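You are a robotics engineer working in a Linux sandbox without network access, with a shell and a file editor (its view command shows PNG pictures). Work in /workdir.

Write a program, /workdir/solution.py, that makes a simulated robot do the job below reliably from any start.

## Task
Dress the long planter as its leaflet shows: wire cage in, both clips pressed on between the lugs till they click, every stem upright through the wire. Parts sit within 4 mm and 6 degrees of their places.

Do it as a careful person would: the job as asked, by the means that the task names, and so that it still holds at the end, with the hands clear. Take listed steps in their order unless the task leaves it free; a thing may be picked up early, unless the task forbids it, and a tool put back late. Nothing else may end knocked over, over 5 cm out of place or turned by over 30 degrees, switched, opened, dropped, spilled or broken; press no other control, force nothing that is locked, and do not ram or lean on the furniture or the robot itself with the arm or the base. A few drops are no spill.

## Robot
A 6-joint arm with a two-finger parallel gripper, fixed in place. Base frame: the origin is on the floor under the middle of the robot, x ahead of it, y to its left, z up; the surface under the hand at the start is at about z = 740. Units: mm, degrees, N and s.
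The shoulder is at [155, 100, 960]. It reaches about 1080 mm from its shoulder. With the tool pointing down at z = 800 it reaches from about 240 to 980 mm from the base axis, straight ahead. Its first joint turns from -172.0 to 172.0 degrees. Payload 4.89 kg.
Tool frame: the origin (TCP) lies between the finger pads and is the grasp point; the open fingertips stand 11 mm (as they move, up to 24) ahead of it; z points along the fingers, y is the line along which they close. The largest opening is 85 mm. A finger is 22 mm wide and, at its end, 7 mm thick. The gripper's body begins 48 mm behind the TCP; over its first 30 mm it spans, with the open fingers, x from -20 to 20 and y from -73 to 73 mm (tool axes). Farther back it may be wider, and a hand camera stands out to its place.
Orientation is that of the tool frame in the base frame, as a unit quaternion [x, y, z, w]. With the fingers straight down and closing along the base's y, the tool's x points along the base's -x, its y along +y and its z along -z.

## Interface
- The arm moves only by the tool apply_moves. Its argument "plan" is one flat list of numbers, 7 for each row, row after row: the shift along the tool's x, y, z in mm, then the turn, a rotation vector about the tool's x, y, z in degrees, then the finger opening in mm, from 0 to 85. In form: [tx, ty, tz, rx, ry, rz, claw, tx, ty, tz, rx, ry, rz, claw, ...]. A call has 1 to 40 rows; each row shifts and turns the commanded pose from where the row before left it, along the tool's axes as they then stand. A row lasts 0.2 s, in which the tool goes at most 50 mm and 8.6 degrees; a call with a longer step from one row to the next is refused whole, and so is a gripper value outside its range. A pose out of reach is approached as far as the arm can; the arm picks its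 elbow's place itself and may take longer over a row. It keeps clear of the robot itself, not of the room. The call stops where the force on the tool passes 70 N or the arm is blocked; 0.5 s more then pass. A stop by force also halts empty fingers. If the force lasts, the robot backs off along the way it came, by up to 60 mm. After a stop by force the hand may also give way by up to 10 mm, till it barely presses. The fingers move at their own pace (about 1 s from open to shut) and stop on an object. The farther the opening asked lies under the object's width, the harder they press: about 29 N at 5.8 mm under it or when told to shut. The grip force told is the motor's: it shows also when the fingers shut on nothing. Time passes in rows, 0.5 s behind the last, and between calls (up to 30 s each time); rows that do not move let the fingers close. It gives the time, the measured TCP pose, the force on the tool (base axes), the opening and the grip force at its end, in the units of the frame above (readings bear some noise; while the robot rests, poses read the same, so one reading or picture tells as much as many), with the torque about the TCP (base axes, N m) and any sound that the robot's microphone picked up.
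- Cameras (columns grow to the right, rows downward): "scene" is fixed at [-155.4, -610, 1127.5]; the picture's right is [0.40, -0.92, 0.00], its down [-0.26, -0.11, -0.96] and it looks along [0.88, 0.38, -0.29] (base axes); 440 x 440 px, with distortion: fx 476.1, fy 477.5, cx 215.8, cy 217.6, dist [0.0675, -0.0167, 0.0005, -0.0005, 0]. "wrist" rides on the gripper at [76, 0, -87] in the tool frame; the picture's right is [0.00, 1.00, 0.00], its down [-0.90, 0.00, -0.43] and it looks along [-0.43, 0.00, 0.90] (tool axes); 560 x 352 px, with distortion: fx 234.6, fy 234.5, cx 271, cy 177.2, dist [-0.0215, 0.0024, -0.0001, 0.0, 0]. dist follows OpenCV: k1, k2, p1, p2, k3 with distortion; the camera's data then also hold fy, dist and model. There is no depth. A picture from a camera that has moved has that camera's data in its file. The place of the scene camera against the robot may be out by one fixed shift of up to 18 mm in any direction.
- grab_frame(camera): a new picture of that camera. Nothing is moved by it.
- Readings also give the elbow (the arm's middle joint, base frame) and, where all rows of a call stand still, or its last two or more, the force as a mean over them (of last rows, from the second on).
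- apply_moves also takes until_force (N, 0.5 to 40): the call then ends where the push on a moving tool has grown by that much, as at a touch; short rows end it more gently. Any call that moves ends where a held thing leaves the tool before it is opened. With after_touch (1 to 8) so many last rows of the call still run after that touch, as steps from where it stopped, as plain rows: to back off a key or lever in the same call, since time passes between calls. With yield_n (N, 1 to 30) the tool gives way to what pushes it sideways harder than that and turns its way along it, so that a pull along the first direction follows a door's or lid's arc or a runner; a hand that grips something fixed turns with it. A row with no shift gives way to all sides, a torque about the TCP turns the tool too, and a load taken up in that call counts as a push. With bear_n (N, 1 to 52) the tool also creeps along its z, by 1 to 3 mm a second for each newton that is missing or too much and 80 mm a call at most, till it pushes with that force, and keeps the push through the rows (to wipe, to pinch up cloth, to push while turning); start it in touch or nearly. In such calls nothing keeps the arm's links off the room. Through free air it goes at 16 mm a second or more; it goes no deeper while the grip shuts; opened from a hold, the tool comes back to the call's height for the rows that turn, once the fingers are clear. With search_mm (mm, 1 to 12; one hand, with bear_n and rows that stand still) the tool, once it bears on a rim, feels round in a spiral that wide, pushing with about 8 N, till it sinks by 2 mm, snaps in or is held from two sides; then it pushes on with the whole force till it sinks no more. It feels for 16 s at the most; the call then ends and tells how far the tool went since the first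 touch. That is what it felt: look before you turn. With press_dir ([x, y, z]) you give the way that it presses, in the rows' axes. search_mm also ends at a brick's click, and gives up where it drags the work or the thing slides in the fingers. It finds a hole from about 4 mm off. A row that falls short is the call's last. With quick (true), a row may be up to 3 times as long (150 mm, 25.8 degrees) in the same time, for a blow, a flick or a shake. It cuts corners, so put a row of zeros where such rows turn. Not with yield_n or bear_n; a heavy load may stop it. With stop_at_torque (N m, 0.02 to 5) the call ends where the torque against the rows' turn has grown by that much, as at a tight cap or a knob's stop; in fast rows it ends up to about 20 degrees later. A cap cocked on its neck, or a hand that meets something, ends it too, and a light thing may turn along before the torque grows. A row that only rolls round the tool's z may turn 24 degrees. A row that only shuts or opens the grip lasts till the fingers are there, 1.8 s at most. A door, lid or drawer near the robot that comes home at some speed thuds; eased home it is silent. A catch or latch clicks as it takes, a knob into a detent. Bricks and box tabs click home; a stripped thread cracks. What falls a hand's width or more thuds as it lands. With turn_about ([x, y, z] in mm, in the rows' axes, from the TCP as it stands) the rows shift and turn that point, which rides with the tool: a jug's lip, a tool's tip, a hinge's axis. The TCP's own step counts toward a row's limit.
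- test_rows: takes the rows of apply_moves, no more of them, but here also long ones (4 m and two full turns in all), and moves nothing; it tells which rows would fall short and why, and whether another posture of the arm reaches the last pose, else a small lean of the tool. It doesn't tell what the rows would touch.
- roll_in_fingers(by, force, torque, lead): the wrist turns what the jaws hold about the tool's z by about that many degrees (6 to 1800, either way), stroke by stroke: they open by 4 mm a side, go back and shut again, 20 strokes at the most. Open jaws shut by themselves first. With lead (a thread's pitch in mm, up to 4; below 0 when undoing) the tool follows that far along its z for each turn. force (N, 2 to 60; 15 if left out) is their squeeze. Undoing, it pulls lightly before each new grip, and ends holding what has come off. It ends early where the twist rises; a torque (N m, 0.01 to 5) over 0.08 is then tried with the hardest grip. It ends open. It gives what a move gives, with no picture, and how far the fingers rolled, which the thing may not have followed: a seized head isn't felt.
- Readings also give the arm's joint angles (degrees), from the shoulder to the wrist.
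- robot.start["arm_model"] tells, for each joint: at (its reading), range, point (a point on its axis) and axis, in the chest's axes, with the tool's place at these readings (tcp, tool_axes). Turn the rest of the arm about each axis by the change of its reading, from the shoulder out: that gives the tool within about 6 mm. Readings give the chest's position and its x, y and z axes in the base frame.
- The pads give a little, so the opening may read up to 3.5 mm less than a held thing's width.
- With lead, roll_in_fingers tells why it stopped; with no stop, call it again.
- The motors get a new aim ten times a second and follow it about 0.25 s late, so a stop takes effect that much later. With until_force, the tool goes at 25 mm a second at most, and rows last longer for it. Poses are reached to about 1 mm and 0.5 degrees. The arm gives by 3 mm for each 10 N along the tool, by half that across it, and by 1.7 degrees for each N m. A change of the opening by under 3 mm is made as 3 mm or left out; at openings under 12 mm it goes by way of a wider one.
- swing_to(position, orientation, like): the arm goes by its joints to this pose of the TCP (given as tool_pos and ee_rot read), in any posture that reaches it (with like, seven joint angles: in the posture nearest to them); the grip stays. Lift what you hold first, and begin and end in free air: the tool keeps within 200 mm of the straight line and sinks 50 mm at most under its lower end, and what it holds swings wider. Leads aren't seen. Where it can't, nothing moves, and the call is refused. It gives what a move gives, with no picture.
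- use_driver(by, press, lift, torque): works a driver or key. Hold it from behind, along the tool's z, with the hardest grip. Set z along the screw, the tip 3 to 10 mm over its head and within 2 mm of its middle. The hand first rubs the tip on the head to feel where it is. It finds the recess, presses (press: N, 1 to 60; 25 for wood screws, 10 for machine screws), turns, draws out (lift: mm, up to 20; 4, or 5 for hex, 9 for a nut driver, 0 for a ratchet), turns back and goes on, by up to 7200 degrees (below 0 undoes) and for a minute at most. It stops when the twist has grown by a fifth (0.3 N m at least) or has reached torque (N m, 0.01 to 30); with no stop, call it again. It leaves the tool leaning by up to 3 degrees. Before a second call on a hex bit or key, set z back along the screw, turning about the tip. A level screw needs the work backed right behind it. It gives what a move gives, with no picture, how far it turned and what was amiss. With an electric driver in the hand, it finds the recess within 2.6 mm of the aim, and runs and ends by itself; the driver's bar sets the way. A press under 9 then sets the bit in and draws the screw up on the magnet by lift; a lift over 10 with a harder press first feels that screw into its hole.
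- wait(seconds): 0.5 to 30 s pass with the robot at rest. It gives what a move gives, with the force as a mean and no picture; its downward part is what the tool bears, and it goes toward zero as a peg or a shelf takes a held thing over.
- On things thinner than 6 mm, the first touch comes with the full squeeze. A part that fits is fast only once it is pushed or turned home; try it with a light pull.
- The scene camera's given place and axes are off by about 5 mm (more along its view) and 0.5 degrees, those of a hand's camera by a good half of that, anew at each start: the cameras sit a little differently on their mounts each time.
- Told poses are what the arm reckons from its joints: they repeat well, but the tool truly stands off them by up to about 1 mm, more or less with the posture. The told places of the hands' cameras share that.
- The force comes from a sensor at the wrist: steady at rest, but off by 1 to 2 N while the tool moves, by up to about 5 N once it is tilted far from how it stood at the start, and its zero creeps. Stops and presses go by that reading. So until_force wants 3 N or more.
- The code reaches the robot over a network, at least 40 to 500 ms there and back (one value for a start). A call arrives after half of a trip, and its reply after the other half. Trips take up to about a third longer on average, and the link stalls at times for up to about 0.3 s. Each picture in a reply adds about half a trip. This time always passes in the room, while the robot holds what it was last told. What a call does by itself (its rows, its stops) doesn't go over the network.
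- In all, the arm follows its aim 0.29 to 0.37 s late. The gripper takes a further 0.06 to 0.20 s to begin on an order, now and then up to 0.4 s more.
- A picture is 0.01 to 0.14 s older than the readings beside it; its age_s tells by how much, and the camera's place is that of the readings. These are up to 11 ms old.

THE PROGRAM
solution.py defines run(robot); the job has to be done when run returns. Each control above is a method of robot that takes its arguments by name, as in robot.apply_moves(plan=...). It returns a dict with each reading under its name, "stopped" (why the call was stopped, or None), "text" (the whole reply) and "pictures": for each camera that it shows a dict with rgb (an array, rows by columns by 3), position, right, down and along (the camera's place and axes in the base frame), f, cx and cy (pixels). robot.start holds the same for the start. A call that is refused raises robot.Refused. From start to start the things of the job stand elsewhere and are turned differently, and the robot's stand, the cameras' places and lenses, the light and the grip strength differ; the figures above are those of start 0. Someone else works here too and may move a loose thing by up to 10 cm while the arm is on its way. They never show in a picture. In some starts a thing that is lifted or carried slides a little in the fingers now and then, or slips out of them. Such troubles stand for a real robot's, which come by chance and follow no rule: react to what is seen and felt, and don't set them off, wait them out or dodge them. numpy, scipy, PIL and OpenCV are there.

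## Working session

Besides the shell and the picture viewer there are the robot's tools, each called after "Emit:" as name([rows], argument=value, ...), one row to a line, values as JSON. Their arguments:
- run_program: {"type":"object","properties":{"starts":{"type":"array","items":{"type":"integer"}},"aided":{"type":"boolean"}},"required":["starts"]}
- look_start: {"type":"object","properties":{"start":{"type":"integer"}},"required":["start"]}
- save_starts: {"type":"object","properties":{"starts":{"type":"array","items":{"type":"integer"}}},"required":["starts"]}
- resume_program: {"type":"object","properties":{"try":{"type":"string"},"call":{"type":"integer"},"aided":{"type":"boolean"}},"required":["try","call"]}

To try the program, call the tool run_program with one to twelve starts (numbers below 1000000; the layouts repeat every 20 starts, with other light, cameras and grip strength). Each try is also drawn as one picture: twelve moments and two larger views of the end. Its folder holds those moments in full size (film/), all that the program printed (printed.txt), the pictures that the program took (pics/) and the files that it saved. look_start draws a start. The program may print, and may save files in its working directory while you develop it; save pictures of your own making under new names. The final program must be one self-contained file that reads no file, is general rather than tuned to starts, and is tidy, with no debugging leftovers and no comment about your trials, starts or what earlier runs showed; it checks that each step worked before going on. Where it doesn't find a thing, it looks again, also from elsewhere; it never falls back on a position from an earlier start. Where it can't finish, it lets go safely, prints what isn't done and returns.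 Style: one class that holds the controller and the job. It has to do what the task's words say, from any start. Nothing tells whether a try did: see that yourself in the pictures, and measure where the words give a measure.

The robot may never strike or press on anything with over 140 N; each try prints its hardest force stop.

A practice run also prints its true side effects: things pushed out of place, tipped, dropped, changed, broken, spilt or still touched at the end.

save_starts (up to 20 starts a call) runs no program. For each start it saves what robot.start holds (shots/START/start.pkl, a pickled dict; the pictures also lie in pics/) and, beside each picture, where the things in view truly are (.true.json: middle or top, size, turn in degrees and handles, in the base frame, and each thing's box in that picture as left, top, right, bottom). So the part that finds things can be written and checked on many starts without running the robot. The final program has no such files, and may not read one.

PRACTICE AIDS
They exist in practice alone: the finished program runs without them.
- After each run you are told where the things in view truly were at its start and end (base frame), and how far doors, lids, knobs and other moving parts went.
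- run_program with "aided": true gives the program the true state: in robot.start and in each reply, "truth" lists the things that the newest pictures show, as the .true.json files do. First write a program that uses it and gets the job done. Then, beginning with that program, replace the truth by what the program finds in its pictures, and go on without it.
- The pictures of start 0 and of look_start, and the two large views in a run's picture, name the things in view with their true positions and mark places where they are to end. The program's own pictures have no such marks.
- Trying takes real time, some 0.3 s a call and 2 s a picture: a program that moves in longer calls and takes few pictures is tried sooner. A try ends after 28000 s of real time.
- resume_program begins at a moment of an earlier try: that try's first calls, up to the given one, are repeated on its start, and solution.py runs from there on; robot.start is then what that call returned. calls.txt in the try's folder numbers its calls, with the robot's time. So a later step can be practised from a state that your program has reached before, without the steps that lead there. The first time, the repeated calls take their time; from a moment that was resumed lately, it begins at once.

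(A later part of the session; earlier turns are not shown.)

Emit:
run_program(starts=[1,2,3,4,5,6,8,9,11,13,15,19], aided=true)

```text
start 1: the program ran to its end; ended at 65 s after 41 calls; force stops 0; side effects: none; picture: runs/011_start1/film.png
truly, at the start (base frame, mm): long planter middle [635.0, -335.0, 783.0], turned -127.0 degrees; wire cage middle [516.0, -211.0, 790.0], turned -126.0 degrees; tall pink dahlia middle [726.0, -76.0, 845.0], turned -138.0 degrees; tall orange ranunculus middle [769.0, -124.0, 833.0], turned -138.0 degrees; tall orange ranunculus middle [439.0, -499.0, 833.0], turned -140.0 degrees; tall green sprig middle [814.0, -174.0, 845.0], turned -138.0 degrees; tall green sprig middle [482.0, -551.0, 845.0], turned -140.0 degrees; short white ranunculus middle [783.0, -228.0, 819.0], turned -138.0 degrees; short white ranunculus middle [541.0, -527.0, 819.0], turned -140.0 degrees; short white ranunculus middle [744.0, -185.0, 819.0], turned -138.0 degrees; short white ranunculus middle [504.0, -482.0, 819.0], turned -140.0 degrees; short red rose middle [706.0, -141.0, 813.0], turned -138.0 degrees; short red rose middle [467.0, -437.0, 813.0], turned -140.0 degrees; short red rose middle [667.0, -98.0, 813.0], turned -138.0 degrees; short red rose middle [429.0, -393.0, 813.0], turned -140.0 degrees; rim clip middle [646.0, -34.0, 756.0], turned -32.0 degrees
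truly, at the end (base frame, mm): long planter middle [635.0, -335.0, 783.0], turned -127.0 degrees; wire cage middle [516.0, -211.0, 790.0], turned -126.0 degrees; tall pink dahlia middle [726.0, -76.0, 845.0], turned -138.0 degrees; tall orange ranunculus middle [769.0, -124.0, 833.0], turned -138.0 degrees; tall orange ranunculus middle [439.0, -499.0, 833.0], turned -140.0 degrees; tall green sprig middle [814.0, -174.0, 845.0], turned -138.0 degrees; tall green sprig middle [482.0, -551.0, 845.0], turned -140.0 degrees; short white ranunculus middle [783.0, -228.0, 819.0], turned -138.0 degrees; short white ranunculus middle [541.0, -527.0, 819.0], turned -140.0 degrees; short white ranunculus middle [744.0, -185.0, 819.0], turned -138.0 degrees; short white ranunculus middle [504.0, -482.0, 819.0], turned -140.0 degrees; short red rose middle [706.0, -141.0, 813.0], turned -138.0 degrees; short red rose middle [467.0, -437.0, 813.0], turned -140.0 degrees; short red rose middle [667.0, -98.0, 813.0], turned -138.0 degrees; short red rose middle [429.0, -393.0, 813.0], turned -140.0 degrees; rim clip middle [646.0, -34.0, 756.0], turned -32.0 degrees

start 2: the program ran to its end; ended at 59 s after 41 calls; force stops 0; side effects: none; picture: runs/011_start2/film.png
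truly, at the start (base frame, mm): long planter middle [652.0, -310.0, 783.0], turned -135.0 degrees; wire cage middle [522.0, -217.0, 790.0], turned -145.0 degrees; tall pink dahlia middle [781.0, -99.0, 845.0], turned -136.0 degrees; tall orange ranunculus middle [826.0, -144.0, 833.0], turned -136.0 degrees; tall orange ranunculus middle [503.0, -539.0, 833.0], turned -122.0 degrees; tall green sprig middle [874.0, -193.0, 845.0], turned -136.0 degrees; tall green sprig middle [560.0, -576.0, 845.0], turned -122.0 degrees; short white ranunculus middle [845.0, -248.0, 819.0], turned -136.0 degrees; short white ranunculus middle [608.0, -534.0, 819.0], turned -122.0 degrees; short white ranunculus middle [804.0, -207.0, 819.0], turned -135.0 degrees; short white ranunculus middle [559.0, -503.0, 819.0], turned -122.0 degrees; short red rose middle [763.0, -165.0, 813.0], turned -136.0 degrees; short red rose middle [510.0, -472.0, 813.0], turned -122.0 degrees; short red rose middle [723.0, -124.0, 813.0], turned -135.0 degrees; short red rose middle [461.0, -441.0, 813.0], turned -122.0 degrees; rim clip middle [638.0, -18.0, 756.0], turned -43.0 degrees
truly, at the end (base frame, mm): long planter middle [652.0, -310.0, 783.0], turned -135.0 degrees; wire cage middle [522.0, -217.0, 790.0], turned -145.0 degrees; tall pink dahlia middle [781.0, -99.0, 845.0], turned -136.0 degrees; tall orange ranunculus middle [503.0, -539.0, 833.0], turned -122.0 degrees; tall green sprig middle [560.0, -576.0, 845.0], turned -122.0 degrees; short white ranunculus middle [608.0, -534.0, 819.0], turned -122.0 degrees; short white ranunculus middle [559.0, -503.0, 819.0], turned -122.0 degrees; short red rose middle [510.0, -472.0, 813.0], turned -122.0 degrees; short red rose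 middle [723.0, -124.0, 813.0], turned -135.0 degrees; short red rose middle [461.0, -441.0, 813.0], turned -122.0 degrees; rim clip middle [638.0, -18.0, 756.0], turned -43.0 degrees; rim clip middle [350.0, -370.0, 756.0], turned -80.0 degrees; stem stand middle [518.0, -511.0, 763.0], turned -122.0 degrees

start 3: the program ran to its end; ended at 72 s after 41 calls; force stops 0; side effects: none; picture: runs/011_start3/film.png
truly, at the start (base frame, mm): long planter middle [642.0, -338.0, 783.0], turned -123.0 degrees; wire cage middle [515.0, -207.0, 790.0], turned -136.0 degrees; tall pink dahlia middle [722.0, -47.0, 845.0], turned -130.0 degrees; tall orange ranunculus middle [771.0, -88.0, 833.0], turned -130.0 degrees; tall orange ranunculus middle [422.0, -490.0, 833.0], turned -131.0 degrees; tall green sprig middle [823.0, -132.0, 845.0], turned -130.0 degrees; tall green sprig middle [474.0, -534.0, 845.0], turned -131.0 degrees; short white ranunculus middle [799.0, -190.0, 819.0], turned -130.0 degrees; short white ranunculus middle [528.0, -500.0, 819.0], turned -131.0 degrees; short white ranunculus middle [755.0, -152.0, 819.0], turned -130.0 degrees; short white ranunculus middle [484.0, -462.0, 819.0], turned -131.0 degrees; short red rose middle [710.0, -115.0, 813.0], turned -130.0 degrees; short red rose middle [440.0, -424.0, 813.0], turned -131.0 degrees; short red rose middle [666.0, -77.0, 813.0], turned -130.0 degrees; short red rose middle [396.0, -386.0, 813.0], turned -131.0 degrees; rim clip middle [634.0, -25.0, 756.0], turned -48.0 degrees
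truly, at the end (base frame, mm): long planter middle [642.0, -338.0, 783.0], turned -123.0 degrees; wire cage middle [515.0, -207.0, 790.0], turned -136.0 degrees; tall pink dahlia middle [721.0, -39.0, 845.0], turned -124.0 degrees; tall orange ranunculus middle [771.0, -88.0, 833.0], turned -130.0 degrees; tall orange ranunculus middle [422.0, -490.0, 833.0], turned -131.0 degrees; tall green sprig middle [823.0, -132.0, 845.0], turned -130.0 degrees; tall green sprig middle [474.0, -534.0, 845.0], turned -131.0 degrees; short white ranunculus middle [799.0, -190.0, 819.0], turned -130.0 degrees; short white ranunculus middle [528.0, -500.0, 819.0], turned -131.0 degrees; short white ranunculus middle [755.0, -152.0, 819.0], turned -130.0 degrees; short white ranunculus middle [484.0, -462.0, 819.0], turned -131.0 degrees; short red rose middle [710.0, -115.0, 813.0], turned -130.0 degrees; short red rose middle [440.0, -424.0, 813.0], turned -131.0 degrees; short red rose middle [666.0, -77.0, 813.0], turned -130.0 degrees; short red rose middle [396.0, -386.0, 813.0], turned -131.0 degrees; rim clip middle [634.0, -25.0, 756.0], turned -48.0 degrees

start 4: the program ran to its end; ended at 64 s after 41 calls; force stops 0; side effects: none; picture: runs/011_start4/film.png
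truly, at the start (base frame, mm): long planter middle [641.0, -329.0, 783.0], turned -150.0 degrees; wire cage middle [518.0, -206.0, 790.0], turned -135.0 degrees; tall pink dahlia middle [754.0, -72.0, 845.0], turned -141.0 degrees; tall orange ranunculus middle [794.0, -122.0, 833.0], turned -141.0 degrees; tall orange ranunculus middle [418.0, -496.0, 833.0], turned -138.0 degrees; tall green sprig middle [836.0, -175.0, 845.0], turned -141.0 degrees; tall green sprig middle [463.0, -546.0, 845.0], turned -138.0 degrees; short white ranunculus middle [802.0, -227.0, 819.0], turned -141.0 degrees; short white ranunculus middle [521.0, -520.0, 819.0], turned -138.0 degrees; short white ranunculus middle [766.0, -181.0, 819.0], turned -141.0 degrees; short white ranunculus middle [483.0, -477.0, 819.0], turned -138.0 degrees; short red rose middle [729.0, -136.0, 813.0], turned -141.0 degrees; short red rose middle [444.0, -433.0, 813.0], turned -138.0 degrees; short red rose middle [693.0, -90.0, 813.0], turned -141.0 degrees; short red rose middle [405.0, -390.0, 813.0], turned -138.0 degrees; rim clip middle [651.0, -35.0, 756.0], turned -36.0 degrees
truly, at the end (base frame, mm): long planter middle [641.0, -329.0, 783.0], turned -150.0 degrees; wire cage middle [518.0, -206.0, 790.0], turned -135.0 degrees; tall pink dahlia middle [754.0, -72.0, 845.0], turned -141.0 degrees; tall orange ranunculus middle [794.0, -122.0, 833.0], turned -141.0 degrees; tall orange ranunculus middle [418.0, -496.0, 833.0], turned -138.0 degrees; tall green sprig middle [836.0, -175.0, 845.0], turned -141.0 degrees; tall green sprig middle [463.0, -546.0, 845.0], turned -138.0 degrees; short white ranunculus middle [802.0, -227.0, 819.0], turned -141.0 degrees; short white ranunculus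 middle [521.0, -520.0, 819.0], turned -138.0 degrees; short white ranunculus middle [766.0, -181.0, 819.0], turned -141.0 degrees; short white ranunculus middle [483.0, -477.0, 819.0], turned -138.0 degrees; short red rose middle [729.0, -136.0, 813.0], turned -141.0 degrees; short red rose middle [444.0, -433.0, 813.0], turned -138.0 degrees; short red rose middle [693.0, -90.0, 813.0], turned -141.0 degrees; short red rose middle [405.0, -390.0, 813.0], turned -138.0 degrees; rim clip middle [651.0, -35.0, 756.0], turned -36.0 degrees

start 5: the program ran to its end; ended at 58 s after 41 calls; force stops 0; side effects: none; picture: runs/011_start5/film.png
truly, at the start (base frame, mm): long planter middle [614.0, -308.0, 783.0], turned -137.0 degrees; wire cage middle [518.0, -206.0, 790.0], turned -135.0 degrees; tall pink dahlia middle [724.0, -76.0, 845.0], turned -134.0 degrees; tall orange ranunculus middle [770.0, -121.0, 833.0], turned -134.0 degrees; tall orange ranunculus middle [435.0, -486.0, 833.0], turned -143.0 degrees; tall green sprig middle [819.0, -169.0, 845.0], turned -134.0 degrees; tall green sprig middle [476.0, -541.0, 845.0], turned -143.0 degrees; short white ranunculus middle [792.0, -224.0, 819.0], turned -134.0 degrees; short white ranunculus middle [536.0, -519.0, 819.0], turned -143.0 degrees; short white ranunculus middle [750.0, -184.0, 819.0], turned -134.0 degrees; short white ranunculus middle [501.0, -473.0, 819.0], turned -143.0 degrees; short red rose middle [708.0, -143.0, 813.0], turned -134.0 degrees; short red rose middle [466.0, -426.0, 813.0], turned -143.0 degrees; short red rose middle [666.0, -103.0, 813.0], turned -134.0 degrees; short red rose middle [431.0, -380.0, 813.0], turned -143.0 degrees; rim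 clip middle [646.0, -18.0, 756.0], turned -38.0 degrees
truly, at the end (base frame, mm): long planter middle [614.0, -308.0, 783.0], turned -137.0 degrees; wire cage middle [518.0, -206.0, 790.0], turned -135.0 degrees; tall pink dahlia middle [724.0, -76.0, 845.0], turned -134.0 degrees; tall orange ranunculus middle [770.0, -121.0, 833.0], turned -134.0 degrees; tall orange ranunculus middle [435.0, -486.0, 833.0], turned -143.0 degrees; tall green sprig middle [819.0, -169.0, 845.0], turned -134.0 degrees; tall green sprig middle [476.0, -541.0, 845.0], turned -143.0 degrees; short white ranunculus middle [792.0, -224.0, 819.0], turned -134.0 degrees; short white ranunculus middle [536.0, -519.0, 819.0], turned -143.0 degrees; short white ranunculus middle [750.0, -184.0, 819.0], turned -134.0 degrees; short white ranunculus middle [501.0, -473.0, 819.0], turned -143.0 degrees; short red rose middle [708.0, -143.0, 813.0], turned -134.0 degrees; short red rose middle [466.0, -426.0, 813.0], turned -143.0 degrees; short red rose middle [666.0, -103.0, 813.0], turned -134.0 degrees; short red rose middle [431.0, -380.0, 813.0], turned -143.0 degrees; rim clip middle [646.0, -18.0, 756.0], turned -38.0 degrees

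start 6: the program ran to its end; ended at 75 s after 41 calls; force stops 0; side effects: none; picture: runs/011_start6/film.png
truly, at the start (base frame, mm): long planter middle [651.0, -316.0, 783.0], turned -128.0 degrees; wire cage middle [511.0, -190.0, 790.0], turned -133.0 degrees; tall pink dahlia middle [739.0, -49.0, 845.0], turned -135.0 degrees; tall orange ranunculus middle [785.0, -94.0, 833.0], turned -135.0 degrees; tall orange ranunculus middle [452.0, -493.0, 833.0], turned -145.0 degrees; tall green sprig middle [833.0, -142.0, 845.0], turned -135.0 degrees; tall green sprig middle [490.0, -549.0, 845.0], turned -146.0 degrees; short white ranunculus middle [805.0, -197.0, 819.0], turned -135.0 degrees; short white ranunculus middle [551.0, -530.0, 819.0], turned -145.0 degrees; short white ranunculus middle [764.0, -156.0, 819.0], turned -135.0 degrees; short white ranunculus middle [518.0, -482.0, 819.0], turned -145.0 degrees; short red rose middle [722.0, -115.0, 813.0], turned -135.0 degrees; short red rose middle [485.0, -434.0, 813.0], turned -145.0 degrees; short red rose middle [681.0, -75.0, 813.0], turned -135.0 degrees; short red rose middle [452.0, -386.0, 813.0], turned -145.0 degrees; rim clip middle [655.0, -29.0, 756.0], turned -42.0 degrees
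truly, at the end (base frame, mm): long planter middle [651.0, -316.0, 783.0], turned -128.0 degrees; wire cage middle [511.0, -190.0, 790.0], turned -133.0 degrees; tall pink dahlia middle [739.0, -49.0, 845.0], turned -135.0 degrees; tall orange ranunculus middle [785.0, -94.0, 833.0], turned -135.0 degrees; tall orange ranunculus middle [452.0, -493.0, 833.0], turned -145.0 degrees; tall green sprig middle [833.0, -142.0, 845.0], turned -135.0 degrees; tall green sprig middle [490.0, -549.0, 845.0], turned -146.0 degrees; short white ranunculus middle [805.0, -197.0, 819.0], turned -135.0 degrees; short white ranunculus middle [551.0, -530.0, 819.0], turned -145.0 degrees; short white ranunculus middle [764.0, -156.0, 819.0], turned -135.0 degrees; short white ranunculus middle [518.0, -482.0, 819.0], turned -145.0 degrees; short red rose middle [722.0, -115.0, 813.0], turned -135.0 degrees; short red rose middle [485.0, -434.0, 813.0], turned -145.0 degrees; short red rose middle [681.0, -75.0, 813.0], turned -135.0 degrees; short red rose middle [452.0, -386.0, 813.0], turned -145.0 degrees; rim clip middle [655.0, -29.0, 756.0], turned -42.0 degrees

start 8: the program ran to its end; ended at 79 s after 41 calls; force stops 0; side effects: none; picture: runs/011_start8/film.png
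truly, at the start (base frame, mm): long planter middle [628.0, -322.0, 783.0], turned -125.0 degrees; wire cage middle [527.0, -202.0, 790.0], turned -133.0 degrees; tall pink dahlia middle [738.0, -46.0, 845.0], turned -142.0 degrees; tall orange ranunculus middle [778.0, -96.0, 833.0], turned -142.0 degrees; tall orange ranunculus middle [419.0, -496.0, 833.0], turned -138.0 degrees; tall green sprig middle [820.0, -150.0, 845.0], turned -142.0 degrees; tall green sprig middle [465.0, -547.0, 845.0], turned -138.0 degrees; short white ranunculus middle [785.0, -201.0, 819.0], turned -142.0 degrees; short white ranunculus middle [523.0, -520.0, 819.0], turned -138.0 degrees; short white ranunculus middle [749.0, -155.0, 819.0], turned -142.0 degrees; short white ranunculus middle [483.0, -477.0, 819.0], turned -138.0 degrees; short red rose middle [713.0, -110.0, 813.0], turned -142.0 degrees; short red rose middle [444.0, -434.0, 813.0], turned -138.0 degrees; short red rose middle [677.0, -64.0, 813.0], turned -142.0 degrees; short red rose middle [405.0, -391.0, 813.0], turned -138.0 degrees; rim clip middle [650.0, -23.0, 756.0], turned -42.0 degrees
truly, at the end (base frame, mm): long planter middle [628.0, -322.0, 783.0], turned -125.0 degrees; wire cage middle [527.0, -202.0, 790.0], turned -133.0 degrees; tall pink dahlia middle [738.0, -46.0, 845.0], turned -142.0 degrees; tall orange ranunculus middle [778.0, -96.0, 833.0], turned -142.0 degrees; tall orange ranunculus middle [419.0, -496.0, 833.0], turned -138.0 degrees; tall green sprig middle [820.0, -150.0, 845.0], turned -142.0 degrees; tall green sprig middle [465.0, -547.0, 845.0], turned -138.0 degrees; short white ranunculus middle [785.0, -201.0, 819.0], turned -142.0 degrees; short white ranunculus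 middle [523.0, -520.0, 819.0], turned -138.0 degrees; short white ranunculus middle [749.0, -155.0, 819.0], turned -142.0 degrees; short white ranunculus middle [483.0, -477.0, 819.0], turned -138.0 degrees; short red rose middle [713.0, -110.0, 813.0], turned -142.0 degrees; short red rose middle [444.0, -434.0, 813.0], turned -138.0 degrees; short red rose middle [677.0, -64.0, 813.0], turned -142.0 degrees; short red rose middle [405.0, -391.0, 813.0], turned -138.0 degrees; rim clip middle [650.0, -23.0, 756.0], turned -42.0 degrees

start 9: the program ran to its end; ended at 59 s after 41 calls; force stops 0; side effects: none; picture: runs/011_start9/film.png
truly, at the start (base frame, mm): long planter middle [660.0, -334.0, 783.0], turned -146.0 degrees; wire cage middle [505.0, -198.0, 790.0], turned -136.0 degrees; tall pink dahlia middle [724.0, -43.0, 845.0], turned -131.0 degrees; tall orange ranunculus middle [772.0, -85.0, 833.0], turned -131.0 degrees; tall orange ranunculus middle [418.0, -491.0, 833.0], turned -136.0 degrees; tall green sprig middle [824.0, -129.0, 845.0], turned -131.0 degrees; tall green sprig middle [465.0, -540.0, 845.0], turned -136.0 degrees; short white ranunculus middle [800.0, -186.0, 819.0], turned -131.0 degrees; short white ranunculus middle [522.0, -511.0, 819.0], turned -136.0 degrees; short white ranunculus middle [756.0, -149.0, 819.0], turned -131.0 degrees; short white ranunculus middle [482.0, -470.0, 819.0], turned -136.0 degrees; short red rose middle [712.0, -111.0, 813.0], turned -131.0 degrees; short red rose middle [441.0, -428.0, 813.0], turned -136.0 degrees; short red rose middle [668.0, -73.0, 813.0], turned -131.0 degrees; short red rose middle [401.0, -386.0, 813.0], turned -136.0 degrees; rim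 clip middle [634.0, -22.0, 756.0], turned -44.0 degrees
truly, at the end (base frame, mm): long planter middle [660.0, -334.0, 783.0], turned -146.0 degrees; wire cage middle [505.0, -198.0, 790.0], turned -136.0 degrees; tall pink dahlia middle [724.0, -40.0, 845.0], turned -111.0 degrees; tall orange ranunculus middle [773.0, -89.0, 833.0], turned -130.0 degrees; tall orange ranunculus middle [418.0, -491.0, 833.0], turned -136.0 degrees; tall green sprig middle [825.0, -133.0, 845.0], turned -130.0 degrees; tall green sprig middle [465.0, -540.0, 845.0], turned -136.0 degrees; short white ranunculus middle [802.0, -190.0, 819.0], turned -130.0 degrees; short white ranunculus middle [522.0, -511.0, 819.0], turned -136.0 degrees; short white ranunculus middle [757.0, -153.0, 819.0], turned -130.0 degrees; short white ranunculus middle [482.0, -470.0, 819.0], turned -136.0 degrees; short red rose middle [713.0, -115.0, 813.0], turned -130.0 degrees; short red rose middle [441.0, -428.0, 813.0], turned -136.0 degrees; short red rose middle [668.0, -78.0, 813.0], turned -130.0 degrees; short red rose middle [401.0, -386.0, 813.0], turned -136.0 degrees; rim clip middle [634.0, -22.0, 756.0], turned -44.0 degrees

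start 11: the program ran to its end; ended at 62 s after 41 calls; force stops 0; side effects: none; picture: runs/011_start11/film.png
truly, at the start (base frame, mm): long planter middle [620.0, -330.0, 783.0], turned -135.0 degrees; wire cage middle [516.0, -191.0, 790.0], turned -135.0 degrees; tall pink dahlia middle [749.0, -122.0, 845.0], turned -132.0 degrees; tall orange ranunculus middle [796.0, -165.0, 833.0], turned -132.0 degrees; tall orange ranunculus middle [424.0, -477.0, 833.0], turned -130.0 degrees; tall green sprig middle [847.0, -211.0, 845.0], turned -132.0 degrees; tall green sprig middle [476.0, -521.0, 845.0], turned -130.0 degrees; short white ranunculus middle [821.0, -267.0, 819.0], turned -132.0 degrees; short white ranunculus middle [530.0, -486.0, 819.0], turned -130.0 degrees; short white ranunculus middle [778.0, -229.0, 819.0], turned -132.0 degrees; short white ranunculus middle [485.0, -449.0, 819.0], turned -130.0 degrees; short red rose middle [735.0, -189.0, 813.0], turned -132.0 degrees; short red rose middle [441.0, -411.0, 813.0], turned -130.0 degrees; short red rose middle [692.0, -151.0, 813.0], turned -132.0 degrees; short red rose middle [396.0, -374.0, 813.0], turned -130.0 degrees; rim clip middle [647.0, -33.0, 756.0], turned -70.0 degrees
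truly, at the end (base frame, mm): long planter middle [620.0, -330.0, 783.0], turned -135.0 degrees; wire cage middle [516.0, -191.0, 790.0], turned -135.0 degrees; tall pink dahlia middle [749.0, -122.0, 845.0], turned -132.0 degrees; tall orange ranunculus middle [796.0, -165.0, 833.0], turned -132.0 degrees; tall orange ranunculus middle [424.0, -477.0, 833.0], turned -130.0 degrees; tall green sprig middle [847.0, -211.0, 845.0], turned -132.0 degrees; tall green sprig middle [476.0, -521.0, 845.0], turned -130.0 degrees; short white ranunculus middle [821.0, -267.0, 819.0], turned -132.0 degrees; short white ranunculus middle [530.0, -486.0, 819.0], turned -130.0 degrees; short white ranunculus middle [778.0, -229.0, 819.0], turned -132.0 degrees; short white ranunculus middle [485.0, -449.0, 819.0], turned -130.0 degrees; short red rose middle [735.0, -189.0, 813.0], turned -132.0 degrees; short red rose middle [441.0, -411.0, 813.0], turned -130.0 degrees; short red rose middle [692.0, -151.0, 813.0], turned -132.0 degrees; short red rose middle [396.0, -374.0, 813.0], turned -130.0 degrees; rim clip middle [647.0, -33.0, 756.0], turned -70.0 degrees

start 13: the program ran to its end; ended at 68 s after 41 calls; force stops 0; side effects: none; picture: runs/011_start13/film.png
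truly, at the start (base frame, mm): long planter middle [612.0, -322.0, 783.0], turned -134.0 degrees; wire cage middle [505.0, -199.0, 790.0], turned -138.0 degrees; tall pink dahlia middle [752.0, -101.0, 845.0], turned -140.0 degrees; tall orange ranunculus middle [793.0, -150.0, 833.0], turned -140.0 degrees; tall orange ranunculus middle [411.0, -470.0, 833.0], turned -136.0 degrees; tall green sprig middle [836.0, -202.0, 845.0], turned -140.0 degrees; tall green sprig middle [458.0, -518.0, 845.0], turned -136.0 degrees; short white ranunculus middle [803.0, -255.0, 819.0], turned -140.0 degrees; short white ranunculus middle [515.0, -489.0, 819.0], turned -136.0 degrees; short white ranunculus middle [766.0, -210.0, 819.0], turned -140.0 degrees; short white ranunculus middle [475.0, -448.0, 819.0], turned -136.0 degrees; short red rose middle [729.0, -165.0, 813.0], turned -140.0 degrees; short red rose middle [434.0, -406.0, 813.0], turned -136.0 degrees; short red rose middle [691.0, -121.0, 813.0], turned -140.0 degrees; short red rose middle [393.0, -364.0, 813.0], turned -136.0 degrees; rim clip middle [659.0, -44.0, 756.0], turned -40.0 degrees
truly, at the end (base frame, mm): long planter middle [612.0, -322.0, 783.0], turned -134.0 degrees; wire cage middle [505.0, -199.0, 790.0], turned -138.0 degrees; tall pink dahlia middle [752.0, -101.0, 845.0], turned -140.0 degrees; tall orange ranunculus middle [793.0, -150.0, 833.0], turned -140.0 degrees; tall orange ranunculus middle [411.0, -470.0, 833.0], turned -136.0 degrees; tall green sprig middle [836.0, -202.0, 845.0], turned -140.0 degrees; tall green sprig middle [458.0, -518.0, 845.0], turned -136.0 degrees; short white ranunculus middle [803.0, -255.0, 819.0], turned -140.0 degrees; short white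 ranunculus middle [515.0, -489.0, 819.0], turned -136.0 degrees; short white ranunculus middle [766.0, -210.0, 819.0], turned -140.0 degrees; short white ranunculus middle [475.0, -448.0, 819.0], turned -136.0 degrees; short red rose middle [729.0, -165.0, 813.0], turned -140.0 degrees; short red rose middle [434.0, -406.0, 813.0], turned -136.0 degrees; short red rose middle [691.0, -121.0, 813.0], turned -140.0 degrees; short red rose middle [393.0, -364.0, 813.0], turned -136.0 degrees; rim clip middle [659.0, -44.0, 756.0], turned -40.0 degrees

start 15: the program ran to its end; ended at 68 s after 41 calls; force stops 0; side effects: none; picture: runs/011_start15/film.png
truly, at the start (base frame, mm): long planter middle [624.0, -302.0, 783.0], turned -130.0 degrees; wire cage middle [518.0, -194.0, 790.0], turned -138.0 degrees; tall pink dahlia middle [734.0, -69.0, 845.0], turned -129.0 degrees; tall orange ranunculus middle [784.0, -109.0, 833.0], turned -129.0 degrees; tall orange ranunculus middle [429.0, -489.0, 833.0], turned -130.0 degrees; tall green sprig middle [837.0, -152.0, 845.0], turned -129.0 degrees; tall green sprig middle [481.0, -533.0, 845.0], turned -130.0 degrees; short white ranunculus middle [814.0, -210.0, 819.0], turned -129.0 degrees; short white ranunculus middle [535.0, -499.0, 819.0], turned -130.0 degrees; short white ranunculus middle [769.0, -173.0, 819.0], turned -129.0 degrees; short white ranunculus middle [490.0, -461.0, 819.0], turned -130.0 degrees; short red rose middle [724.0, -136.0, 813.0], turned -129.0 degrees; short red rose middle [446.0, -424.0, 813.0], turned -130.0 degrees; short red rose middle [679.0, -100.0, 813.0], turned -129.0 degrees; short red rose middle [401.0, -387.0, 813.0], turned -130.0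 degrees; rim clip middle [655.0, -17.0, 756.0], turned -52.0 degrees
truly, at the end (base frame, mm): long planter middle [624.0, -302.0, 783.0], turned -130.0 degrees; wire cage middle [518.0, -194.0, 790.0], turned -138.0 degrees; tall pink dahlia middle [734.0, -69.0, 845.0], turned -129.0 degrees; tall orange ranunculus middle [784.0, -109.0, 833.0], turned -129.0 degrees; tall orange ranunculus middle [429.0, -489.0, 833.0], turned -130.0 degrees; tall green sprig middle [837.0, -152.0, 845.0], turned -129.0 degrees; tall green sprig middle [481.0, -533.0, 845.0], turned -130.0 degrees; short white ranunculus middle [814.0, -210.0, 819.0], turned -129.0 degrees; short white ranunculus middle [535.0, -499.0, 819.0], turned -130.0 degrees; short white ranunculus middle [769.0, -173.0, 819.0], turned -129.0 degrees; short white ranunculus middle [490.0, -461.0, 819.0], turned -130.0 degrees; short red rose middle [724.0, -136.0, 813.0], turned -129.0 degrees; short red rose middle [446.0, -424.0, 813.0], turned -130.0 degrees; short red rose middle [679.0, -100.0, 813.0], turned -129.0 degrees; short red rose middle [401.0, -387.0, 813.0], turned -130.0 degrees; rim clip middle [655.0, -17.0, 756.0], turned -52.0 degrees

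start 19: the program ran to its end; ended at 63 s after 41 calls; force stops 0; side effects: none; picture: runs/011_start19/film.png
truly, at the start (base frame, mm): long planter middle [618.0, -306.0, 783.0], turned -131.0 degrees; wire cage middle [500.0, -194.0, 790.0], turned -135.0 degrees; tall pink dahlia middle [760.0, -104.0, 845.0], turned -136.0 degrees; tall orange ranunculus middle [804.0, -150.0, 833.0], turned -136.0 degrees; tall orange ranunculus middle [401.0, -467.0, 833.0], turned -132.0 degrees; tall green sprig middle [852.0, -200.0, 845.0], turned -136.0 degrees; tall green sprig middle [452.0, -512.0, 845.0], turned -132.0 degrees; short white ranunculus middle [822.0, -254.0, 819.0], turned -136.0 degrees; short white ranunculus middle [506.0, -479.0, 819.0], turned -131.0 degrees; short white ranunculus middle [782.0, -212.0, 819.0], turned -136.0 degrees; short white ranunculus middle [463.0, -441.0, 819.0], turned -131.0 degrees; short red rose middle [742.0, -170.0, 813.0], turned -136.0 degrees; short red rose middle [419.0, -402.0, 813.0], turned -131.0 degrees; short red rose middle [701.0, -128.0, 813.0], turned -136.0 degrees; short red rose middle [375.0, -363.0, 813.0], turned -132.0 degrees; rim clip middle [685.0, -56.0, 756.0], turned -61.0 degrees
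truly, at the end (base frame, mm): long planter middle [618.0, -306.0, 783.0], turned -131.0 degrees; wire cage middle [500.0, -194.0, 790.0], turned -135.0 degrees; tall pink dahlia middle [760.0, -104.0, 845.0], turned -136.0 degrees; tall orange ranunculus middle [804.0, -150.0, 833.0], turned -136.0 degrees; tall orange ranunculus middle [401.0, -467.0, 833.0], turned -132.0 degrees; tall green sprig middle [852.0, -200.0, 845.0], turned -136.0 degrees; tall green sprig middle [452.0, -512.0, 845.0], turned -132.0 degrees; short white ranunculus middle [822.0, -254.0, 819.0], turned -136.0 degrees; short white ranunculus middle [506.0, -479.0, 819.0], turned -131.0 degrees; short white ranunculus middle [782.0, -212.0, 819.0], turned -136.0 degrees; short white ranunculus middle [463.0, -441.0, 819.0], turned -131.0 degrees; short red rose middle [742.0, -170.0, 813.0], turned -136.0 degrees; short red rose middle [419.0, -402.0, 813.0], turned -131.0 degrees; short red rose middle [701.0, -128.0, 813.0], turned -136.0 degrees; short red rose middle [375.0, -363.0, 813.0], turned -132.0 degrees; rim clip middle [685.0, -56.0, 756.0], turned -61.0 degrees
```

```bash
ls /workdir/runs
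```

```text
002_start0
003_start7
004_start7
005_start7
006_start7
007_start7
008_start7
009_start0
010_start7
011_start1
011_start11
011_start13
011_start15
011_start19
011_start2
011_start3
011_start4
011_start5
011_start6
011_start8
011_start9
```

```bash
cd /workdir; ls; ls dev runs; cat dev/base.py; cat dev/geo.py; cat dev/show.py
```

```text
dev
pics
runs
shots
solution.py
start0
v
dev:
base.py
clear.py
e1.py
e2.py
e3.py
geo.py
show.py

runs:
002_start0
003_start7
004_start7
005_start7
006_start7
007_start7
008_start7
009_start0
010_start7
011_start1
011_start11
011_start13
011_start15
011_start19
011_start2
011_start3
011_start4
011_start5
011_start6
011_start8
011_start9
import numpy as np, cv2, pickle
from scipy.spatial.transform import Rotation as Rot

def unit(v):
    v=np.asarray(v,float); return v/np.linalg.norm(v)
def rz(a): return Rot.from_euler('z',a,degrees=True).as_matrix()
DOWN=np.diag([-1.,1,-1])
def tool(yaw,pitch=0,roll=0):
    """yaw: heading of the tool's -x; pitch>0 swings the fingers toward the heading."""
    return rz(yaw)@Rot.from_euler('y',-pitch,degrees=True).as_matrix()@Rot.from_euler('x',roll,degrees=True).as_matrix()@DOWN
def uv(u,v,z): return np.array([(u+v)/2**.5,(v-u)/2**.5,z])
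CAM=np.array([76,0,-87.])
class Base:
    def __init__(s,robot):
        s.r=robot; s.take(robot.start); s.claw=85; s.shots=[]; s.pc=s.p.copy(); s.Rc=s.R.copy()
    def take(s,d):
        s.d=d; s.p=np.array(d['tool_pos'],float); s.R=Rot.from_quat(d['ee_rot']).as_matrix(); return d
    def rows(s,pts,step=45,turn=8):
        p,R=s.pc,s.Rc; out=[]
        for q,Q in pts:
            rv=Rot.from_matrix(R.T@Q).as_rotvec()
            n=int(max(1,np.ceil(np.linalg.norm(q-p)/step),np.ceil(np.degrees(np.linalg.norm(rv))/turn)))
            dp=(q-p)/n; dR=Rot.from_rotvec(rv/n).as_matrix()
            for i in range(n):
                out.append([*(R.T@dp),*np.degrees(rv/n),s.claw]); R=R@dR
            p=q
        return out
    def go(s,p,R=None,step=45,turn=8,still=0,**k):
        R=s.Rc if R is None else R
        rows=s.rows([(np.array(p,float),R)],step,turn)+[[0,0,0,0,0,0,s.claw]]*still
        for i in range(0,len(rows),40):
            d=s.take(s.r.apply_moves(plan=[float(x) for r in rows[i:i+40] for x in r],**k))
            if d['stopped']: break
        if d['stopped']:
            e=np.array(p,float)-s.pc; t=np.clip((s.p-s.pc)@e/max(e@e,1e-9),0,1); s.pc=s.pc+t*e
        else: s.pc=np.array(p,float); s.Rc=R
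        return d
    def grip(s,c,n=1):
        s.claw=c
        return s.take(s.r.apply_moves(plan=[0,0,0,0,0,0,c]*n))
    def shot(s,name='',cam='wrist'):
        d=s.r.grab_frame(camera=cam); pic=dict(d['pictures'][cam]); pic['name']=name; pic['tp']=s.p.copy(); pic['tR']=s.R.copy(); pic['truth']=d.get('truth'); pic['gap']=s.d['finger_gap']
        s.shots.append(pic); return pic
    def dump(s):
        pickle.dump(s.shots,open('shots.pkl','wb'))
    def camgo(s,c,R,**k):
        return s.go(np.array(c)-R@CAM,R,**k)
np.set_printoptions(suppress=True,precision=1,linewidth=200)
def say(b,l):
    d=b.d; print(l,d['time_s'],np.round(b.p,1),'F',d['force'],'T',d['wrist_torque'],'gap',d['finger_gap'],d['finger_force'],(d['stopped'] or '')[:40],[x for x in d['text'].split('\n') if 'hear' in x])
def T2(p,n): return [(t['centre'],t['yaw'],t['tilt'],t['foot_top_z']) for t in (p.get('truth') or []) if n in t['name']]
Z=lambda z:np.array([0,0,z])
def aim(b,target,yaw,pitch,dist,name,lift=10):
    R=tool(yaw,pitch); a=np.radians(25.4-lift); ray=R@np.array([-np.sin(a),0,np.cos(a)])
    b.camgo(target-ray*dist,R); return b.shot(name)
import numpy as np,cv2,pickle
def K(p): return np.array([[p['f'],0,p['cx']],[0,p['fy'],p['cy']],[0,0,1.]])
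def Rc(p):
    R=np.array([p['right'],p['down'],p['along']],float); u,_,v=np.linalg.svd(R); return u@v
def rays(p,px):
    n=cv2.undistortPoints(np.array(px,float).reshape(-1,1,2),K(p),np.array(p['dist'],float)).reshape(-1,2)
    d=np.c_[n,np.ones(len(n))]@Rc(p); return d/np.linalg.norm(d,axis=1)[:,None]
def proj(p,X):
    X=np.asarray(X,float); c=(X.reshape(-1,3)-p['position'])@Rc(p).T
    x,y=c[:,0]/c[:,2],c[:,1]/c[:,2]; k1,k2,p1,p2,k3=p['dist']; r=x*x+y*y; g=1+k1*r+k2*r*r
    return np.stack([p['f']*(x*g+2*p1*x*y+p2*(r+2*x*x))+p['cx'],p['fy']*(y*g+p1*(r+2*y*y)+2*p2*x*y)+p['cy']],-1).reshape(X.shape[:-1]+(2,))
def tri(obs):
    A=np.zeros((3,3));b=np.zeros(3)
    for p,px in obs:
        d=rays(p,px)[0]; M=np.eye(3)-np.outer(d,d); A+=M; b+=M@p['position']
    return np.linalg.solve(A,b)
def onz(p,px,z):
    d=rays(p,px); return p['position']+d*((z-p['position'][2])/d[:,2])[:,None]
def touv(X):
    X=np.asarray(X,float); return np.stack([(X[...,0]-X[...,1])/2**.5,(X[...,0]+X[...,1])/2**.5,X[...,2]],-1)
def uv(u,v,z): return np.array([(u+v)/2**.5,(v-u)/2**.5,z])
def ortho(p,o,ex,ey,w,h,res):
    a,b=np.meshgrid((np.arange(int(w/res))+.5)*res-w/2,(np.arange(int(h/res))+.5)*res-h/2)
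    X=o+a[...,None]*ex+b[...,None]*ey
    m=proj(p,X).astype(np.float32)
    return cv2.remap(np.ascontiguousarray(p['rgb']),m[...,0],m[...,1],cv2.INTER_CUBIC)
def load(r): return pickle.load(open(r+'/shots.pkl','rb'))
def rz(a):
    c,s=np.cos(np.radians(a)),np.sin(np.radians(a)); return np.array([[c,-s,0],[s,c,0],[0,0,1]])
import sys,pickle,cv2,numpy as np
# show.py run idx[,idx..] scale [cols] [flip]
S=pickle.load(open(f'{sys.argv[1]}/shots.pkl','rb'))
idx=[int(i) for i in sys.argv[2].split(',')]; sc=float(sys.argv[3]); cols=int(sys.argv[4]) if len(sys.argv)>4 else 1
ims=[]
for i in idx:
    im=S[i]['rgb'][:,:,::-1]
    if len(sys.argv)>5: im=im[::-1,::-1]
    im=cv2.resize(np.ascontiguousarray(im),None,fx=sc,fy=sc,interpolation=cv2.INTER_CUBIC)
    cv2.putText(im,f"{i} {S[i].get('name','')}",(5,18),0,0.6,(0,255,255),2); ims.append(im)
H=max(i.shape[0] for i in ims); W=max(i.shape[1] for i in ims)
ims=[cv2.copyMakeBorder(i,0,H-i.shape[0],0,W-i.shape[1],0) for i in ims]
while len(ims)%cols: ims.append(ims[0]*0)
cv2.imwrite('v/a.png',np.vstack([np.hstack(ims[i:i+cols]) for i in range(0,len(ims),cols)]))
```

```bash
cd /workdir; cat dev/e3.py; cat dev/clear.py; cat shots/0/*wrist*.true.json 2>/dev/null | head -c 1500; ls shots/0 shots/0/pics
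```

```text
def run(robot):
    b=Base(robot)
    b.go([b.p[0],b.p[1],1200])
    b.go(uv(560,226,1200),tool(-45)); b.shot('over')
    C=uv(506,220,814); P=uv(679,226,827)
    for yaw,pi,d in ((-45,-15,240),(-45,25,250),(-135,-5,260),(45,-5,260),(-45,-35,260)): aim(b,C,yaw,pi,d,'cage')
    for yaw,pi,d in ((-45,-15,240),(-45,10,250),(-135,-15,270),(45,-15,270)): aim(b,P,yaw,pi,d,'planter')
    for sg,v,u in ((1,455,630),(-1,-5,660)):
        T=uv(u,v,860)
        for yaw,pi,d in ((-45+sg*90,35,280),(-45+sg*50,30,290),(-45+sg*90,-15,290),(-45+sg*10,25,300)): aim(b,T,yaw,pi,d,'rack')
        aim(b,uv(468,223+sg*214,756),-45,-15,300,'clip')
    b.dump()
import numpy as np, itertools
from scipy.spatial.transform import Rotation as Rot
from scipy.ndimage import distance_transform_edt, map_coordinates
import cv2
np.set_printoptions(suppress=True,precision=1,linewidth=200)
PROF=dict(dahlia=[(170,8),(171,22),(176,25.5),(186,23),(195,16),(200,5)],orange=[(156,4),(159,12),(164,20.5),(167,20),(176,10)],
 sprig=[(140,5),(143,14),(150,18),(175,16),(190,10),(200,3)],white=[(128,5),(131,14),(137,20.5),(143,18),(147,10)],red=[(110,4),(114,11),(123,20.5),(131,18),(136,10)])
RIM=dict(dahlia=178,orange=165,sprig=175,white=138,red=124); GAP=dict(dahlia=48.5,orange=37,sprig=22,white=35.5,red=36)
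SDF={}
for k,p in PROF.items():
    m=np.zeros((800,400),np.uint8)
    pts=[(0,p[0][0])]+[(r,h) for h,r in p]+[(0,p[-1][0])]
    cv2.fillPoly(m,[np.int32(np.array(pts)*2)],1); m[:p[0][0]*2,:6]=1
    SDF[k]=(distance_transform_edt(1-m)-distance_transform_edt(m))/2
def dirv(a): return np.array([np.cos(np.radians(a)),np.sin(np.radians(a)),0])
def axis(az,t): return dirv(az)*np.sin(np.radians(t))+np.array([0,0,np.cos(np.radians(t))])
def dist(P,st):
    k,foot,ax=st; q=P-foot; h=q@ax; r=np.linalg.norm(q-h[:,None]*ax,axis=1)
    return map_coordinates(SDF[k],[h*2,r*2],order=0,mode='nearest').min()
def grip_pts(g):
    P=[]
    for z,hx,y0,y1 in [(0,11,0,7),(-4,11,0,9),(-8,11,0,11),(-14,11,0,12),(-20,11,0,12),(-28,11,0,12),(-36,11,0,12),(-38,14,0,26),(-44,14,0,28),(-52,14,0,31),(-60,15,-6,35),(-70,20,-g/2,39),(-85,20,-g/2,45),(-100,20,-g/2,50)]:
        for x in np.linspace(-hx,hx,5):
            for y in np.linspace(y0,y1,max(2,int((y1-y0)/5)+1)):
                P+= [(x,g/2+y,z),(x,-g/2-y,z)]
    return np.array(P,float)   # z from the tip
def head_pts(k):
    return np.array([(r*np.cos(a),r*np.sin(a),h) for h,r in PROF[k] for a in np.arange(24)*np.pi/12])
def toolR(psi,al):
    z=-axis(psi,al); x=dirv(psi)*np.cos(np.radians(al))-np.array([0,0,np.sin(np.radians(al))]); return np.c_[x,np.cross(z,x),z]
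F=1.2;T=3.2
def stem(k,c,lean): return (k,np.array([*c,0.])+F*dirv(lean),axis(lean,T))
def clearance(k,c,lean,psi,al,others,t=11,extra=0,op=6):
    _,foot,ax=stem(k,c,lean); R=toolR(psi,al); C=foot+ax*RIM[k]
    A=Rot.align_vectors([ax],[[0,0,1]])[0].as_matrix()
    H=head_pts(k)@A.T+foot
    G=(grip_pts(GAP[k])+[0,0,t])@R.T+C; Go=(grip_pts(GAP[k]+op)+[0,0,t])@R.T+C
    Ps=[];Hs=[]
    for up in range(0,80,4):
        e=extra*np.clip((up-14)/12,0,1); B=Rot.from_rotvec(np.cross([0,0,1],dirv(psi))*np.radians(e)).as_matrix()
        piv=foot+np.array([0,0,up])+ax*max(74-up,0)
        Ps.append((G+[0,0,up]-piv)@B.T+piv); Hs.append((H+[0,0,up]-piv)@B.T+piv)
    for s in (0,8,16,24): Ps.append(Go-R[:,2]*s)
    Ps=np.vstack(Ps);Hs=np.vstack(Hs)
    if not others: return 99,99
    return min(dist(Ps,o) for o in others),min(dist(Hs,o) for o in others)
def best(k,c,lean,others,psis,als=(25,35,45),extra=0):
    r=[(min(*(q:=clearance(k,c,lean,p,a,others,extra=extra))),q,p,a) for p in psis for a in als]
    return max(r,key=lambda x:(round(x[0]),x[1][0]))
if __name__=='__main__':
  for dl,ol in ((270,330),(270,30),(270,270),(270,90)):
    mid=[stem('dahlia',(0,0),dl),stem('orange',(45,0),ol),stem('orange',(-45,0),180-ol),stem('sprig',(90,0),ol),stem('sprig',(-90,0),180-ol)]
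    print('dahlia',dl,'orange',ol,best('orange',(45,0),ol,mid[:1],(-60,-30,0,30)))
    for sy in (1,-1):
      psis=[sy*p for p in (15,30,45,60,75,90)]
      for l1 in (90,30,330):
        w1=stem('white',(-22.5,sy*39),sy*(180-l1))
        b1=best('white',(22.5,sy*39),sy*l1,mid,psis,extra=6)
        print('  row',sy,'first',l1,'%.1f'%b1[0],np.array(b1[1]),b1[2:],end=' | second ')
        for l2 in (90,30):
            b=best('white',(22.5,sy*39),sy*l2,mid+[w1],psis,extra=6); print(l2,'%.1f'%b[0],b[2:],end=' ')
        print('| red',end=' ')
        for l3 in (90,30):
            b=best('red',(67.5,sy*39),sy*l3,mid+[stem('white',(22.5,sy*39),sy*l1)],psis,extra=6); print(l3,'%.1f'%b[0],b[2:],end=' ')
        print()
shots/0:
pics
start.pkl

shots/0/pics:
000_scene.json
000_scene.png
000_scene.true.json
000_wrist.json
000_wrist.png
000_wrist.true.json
```

```bash
cd /workdir; python3 dev/show.py runs/011_start1 0,1,2,3,4,5,6,7 1.3 2
```

```text
(no output)
```

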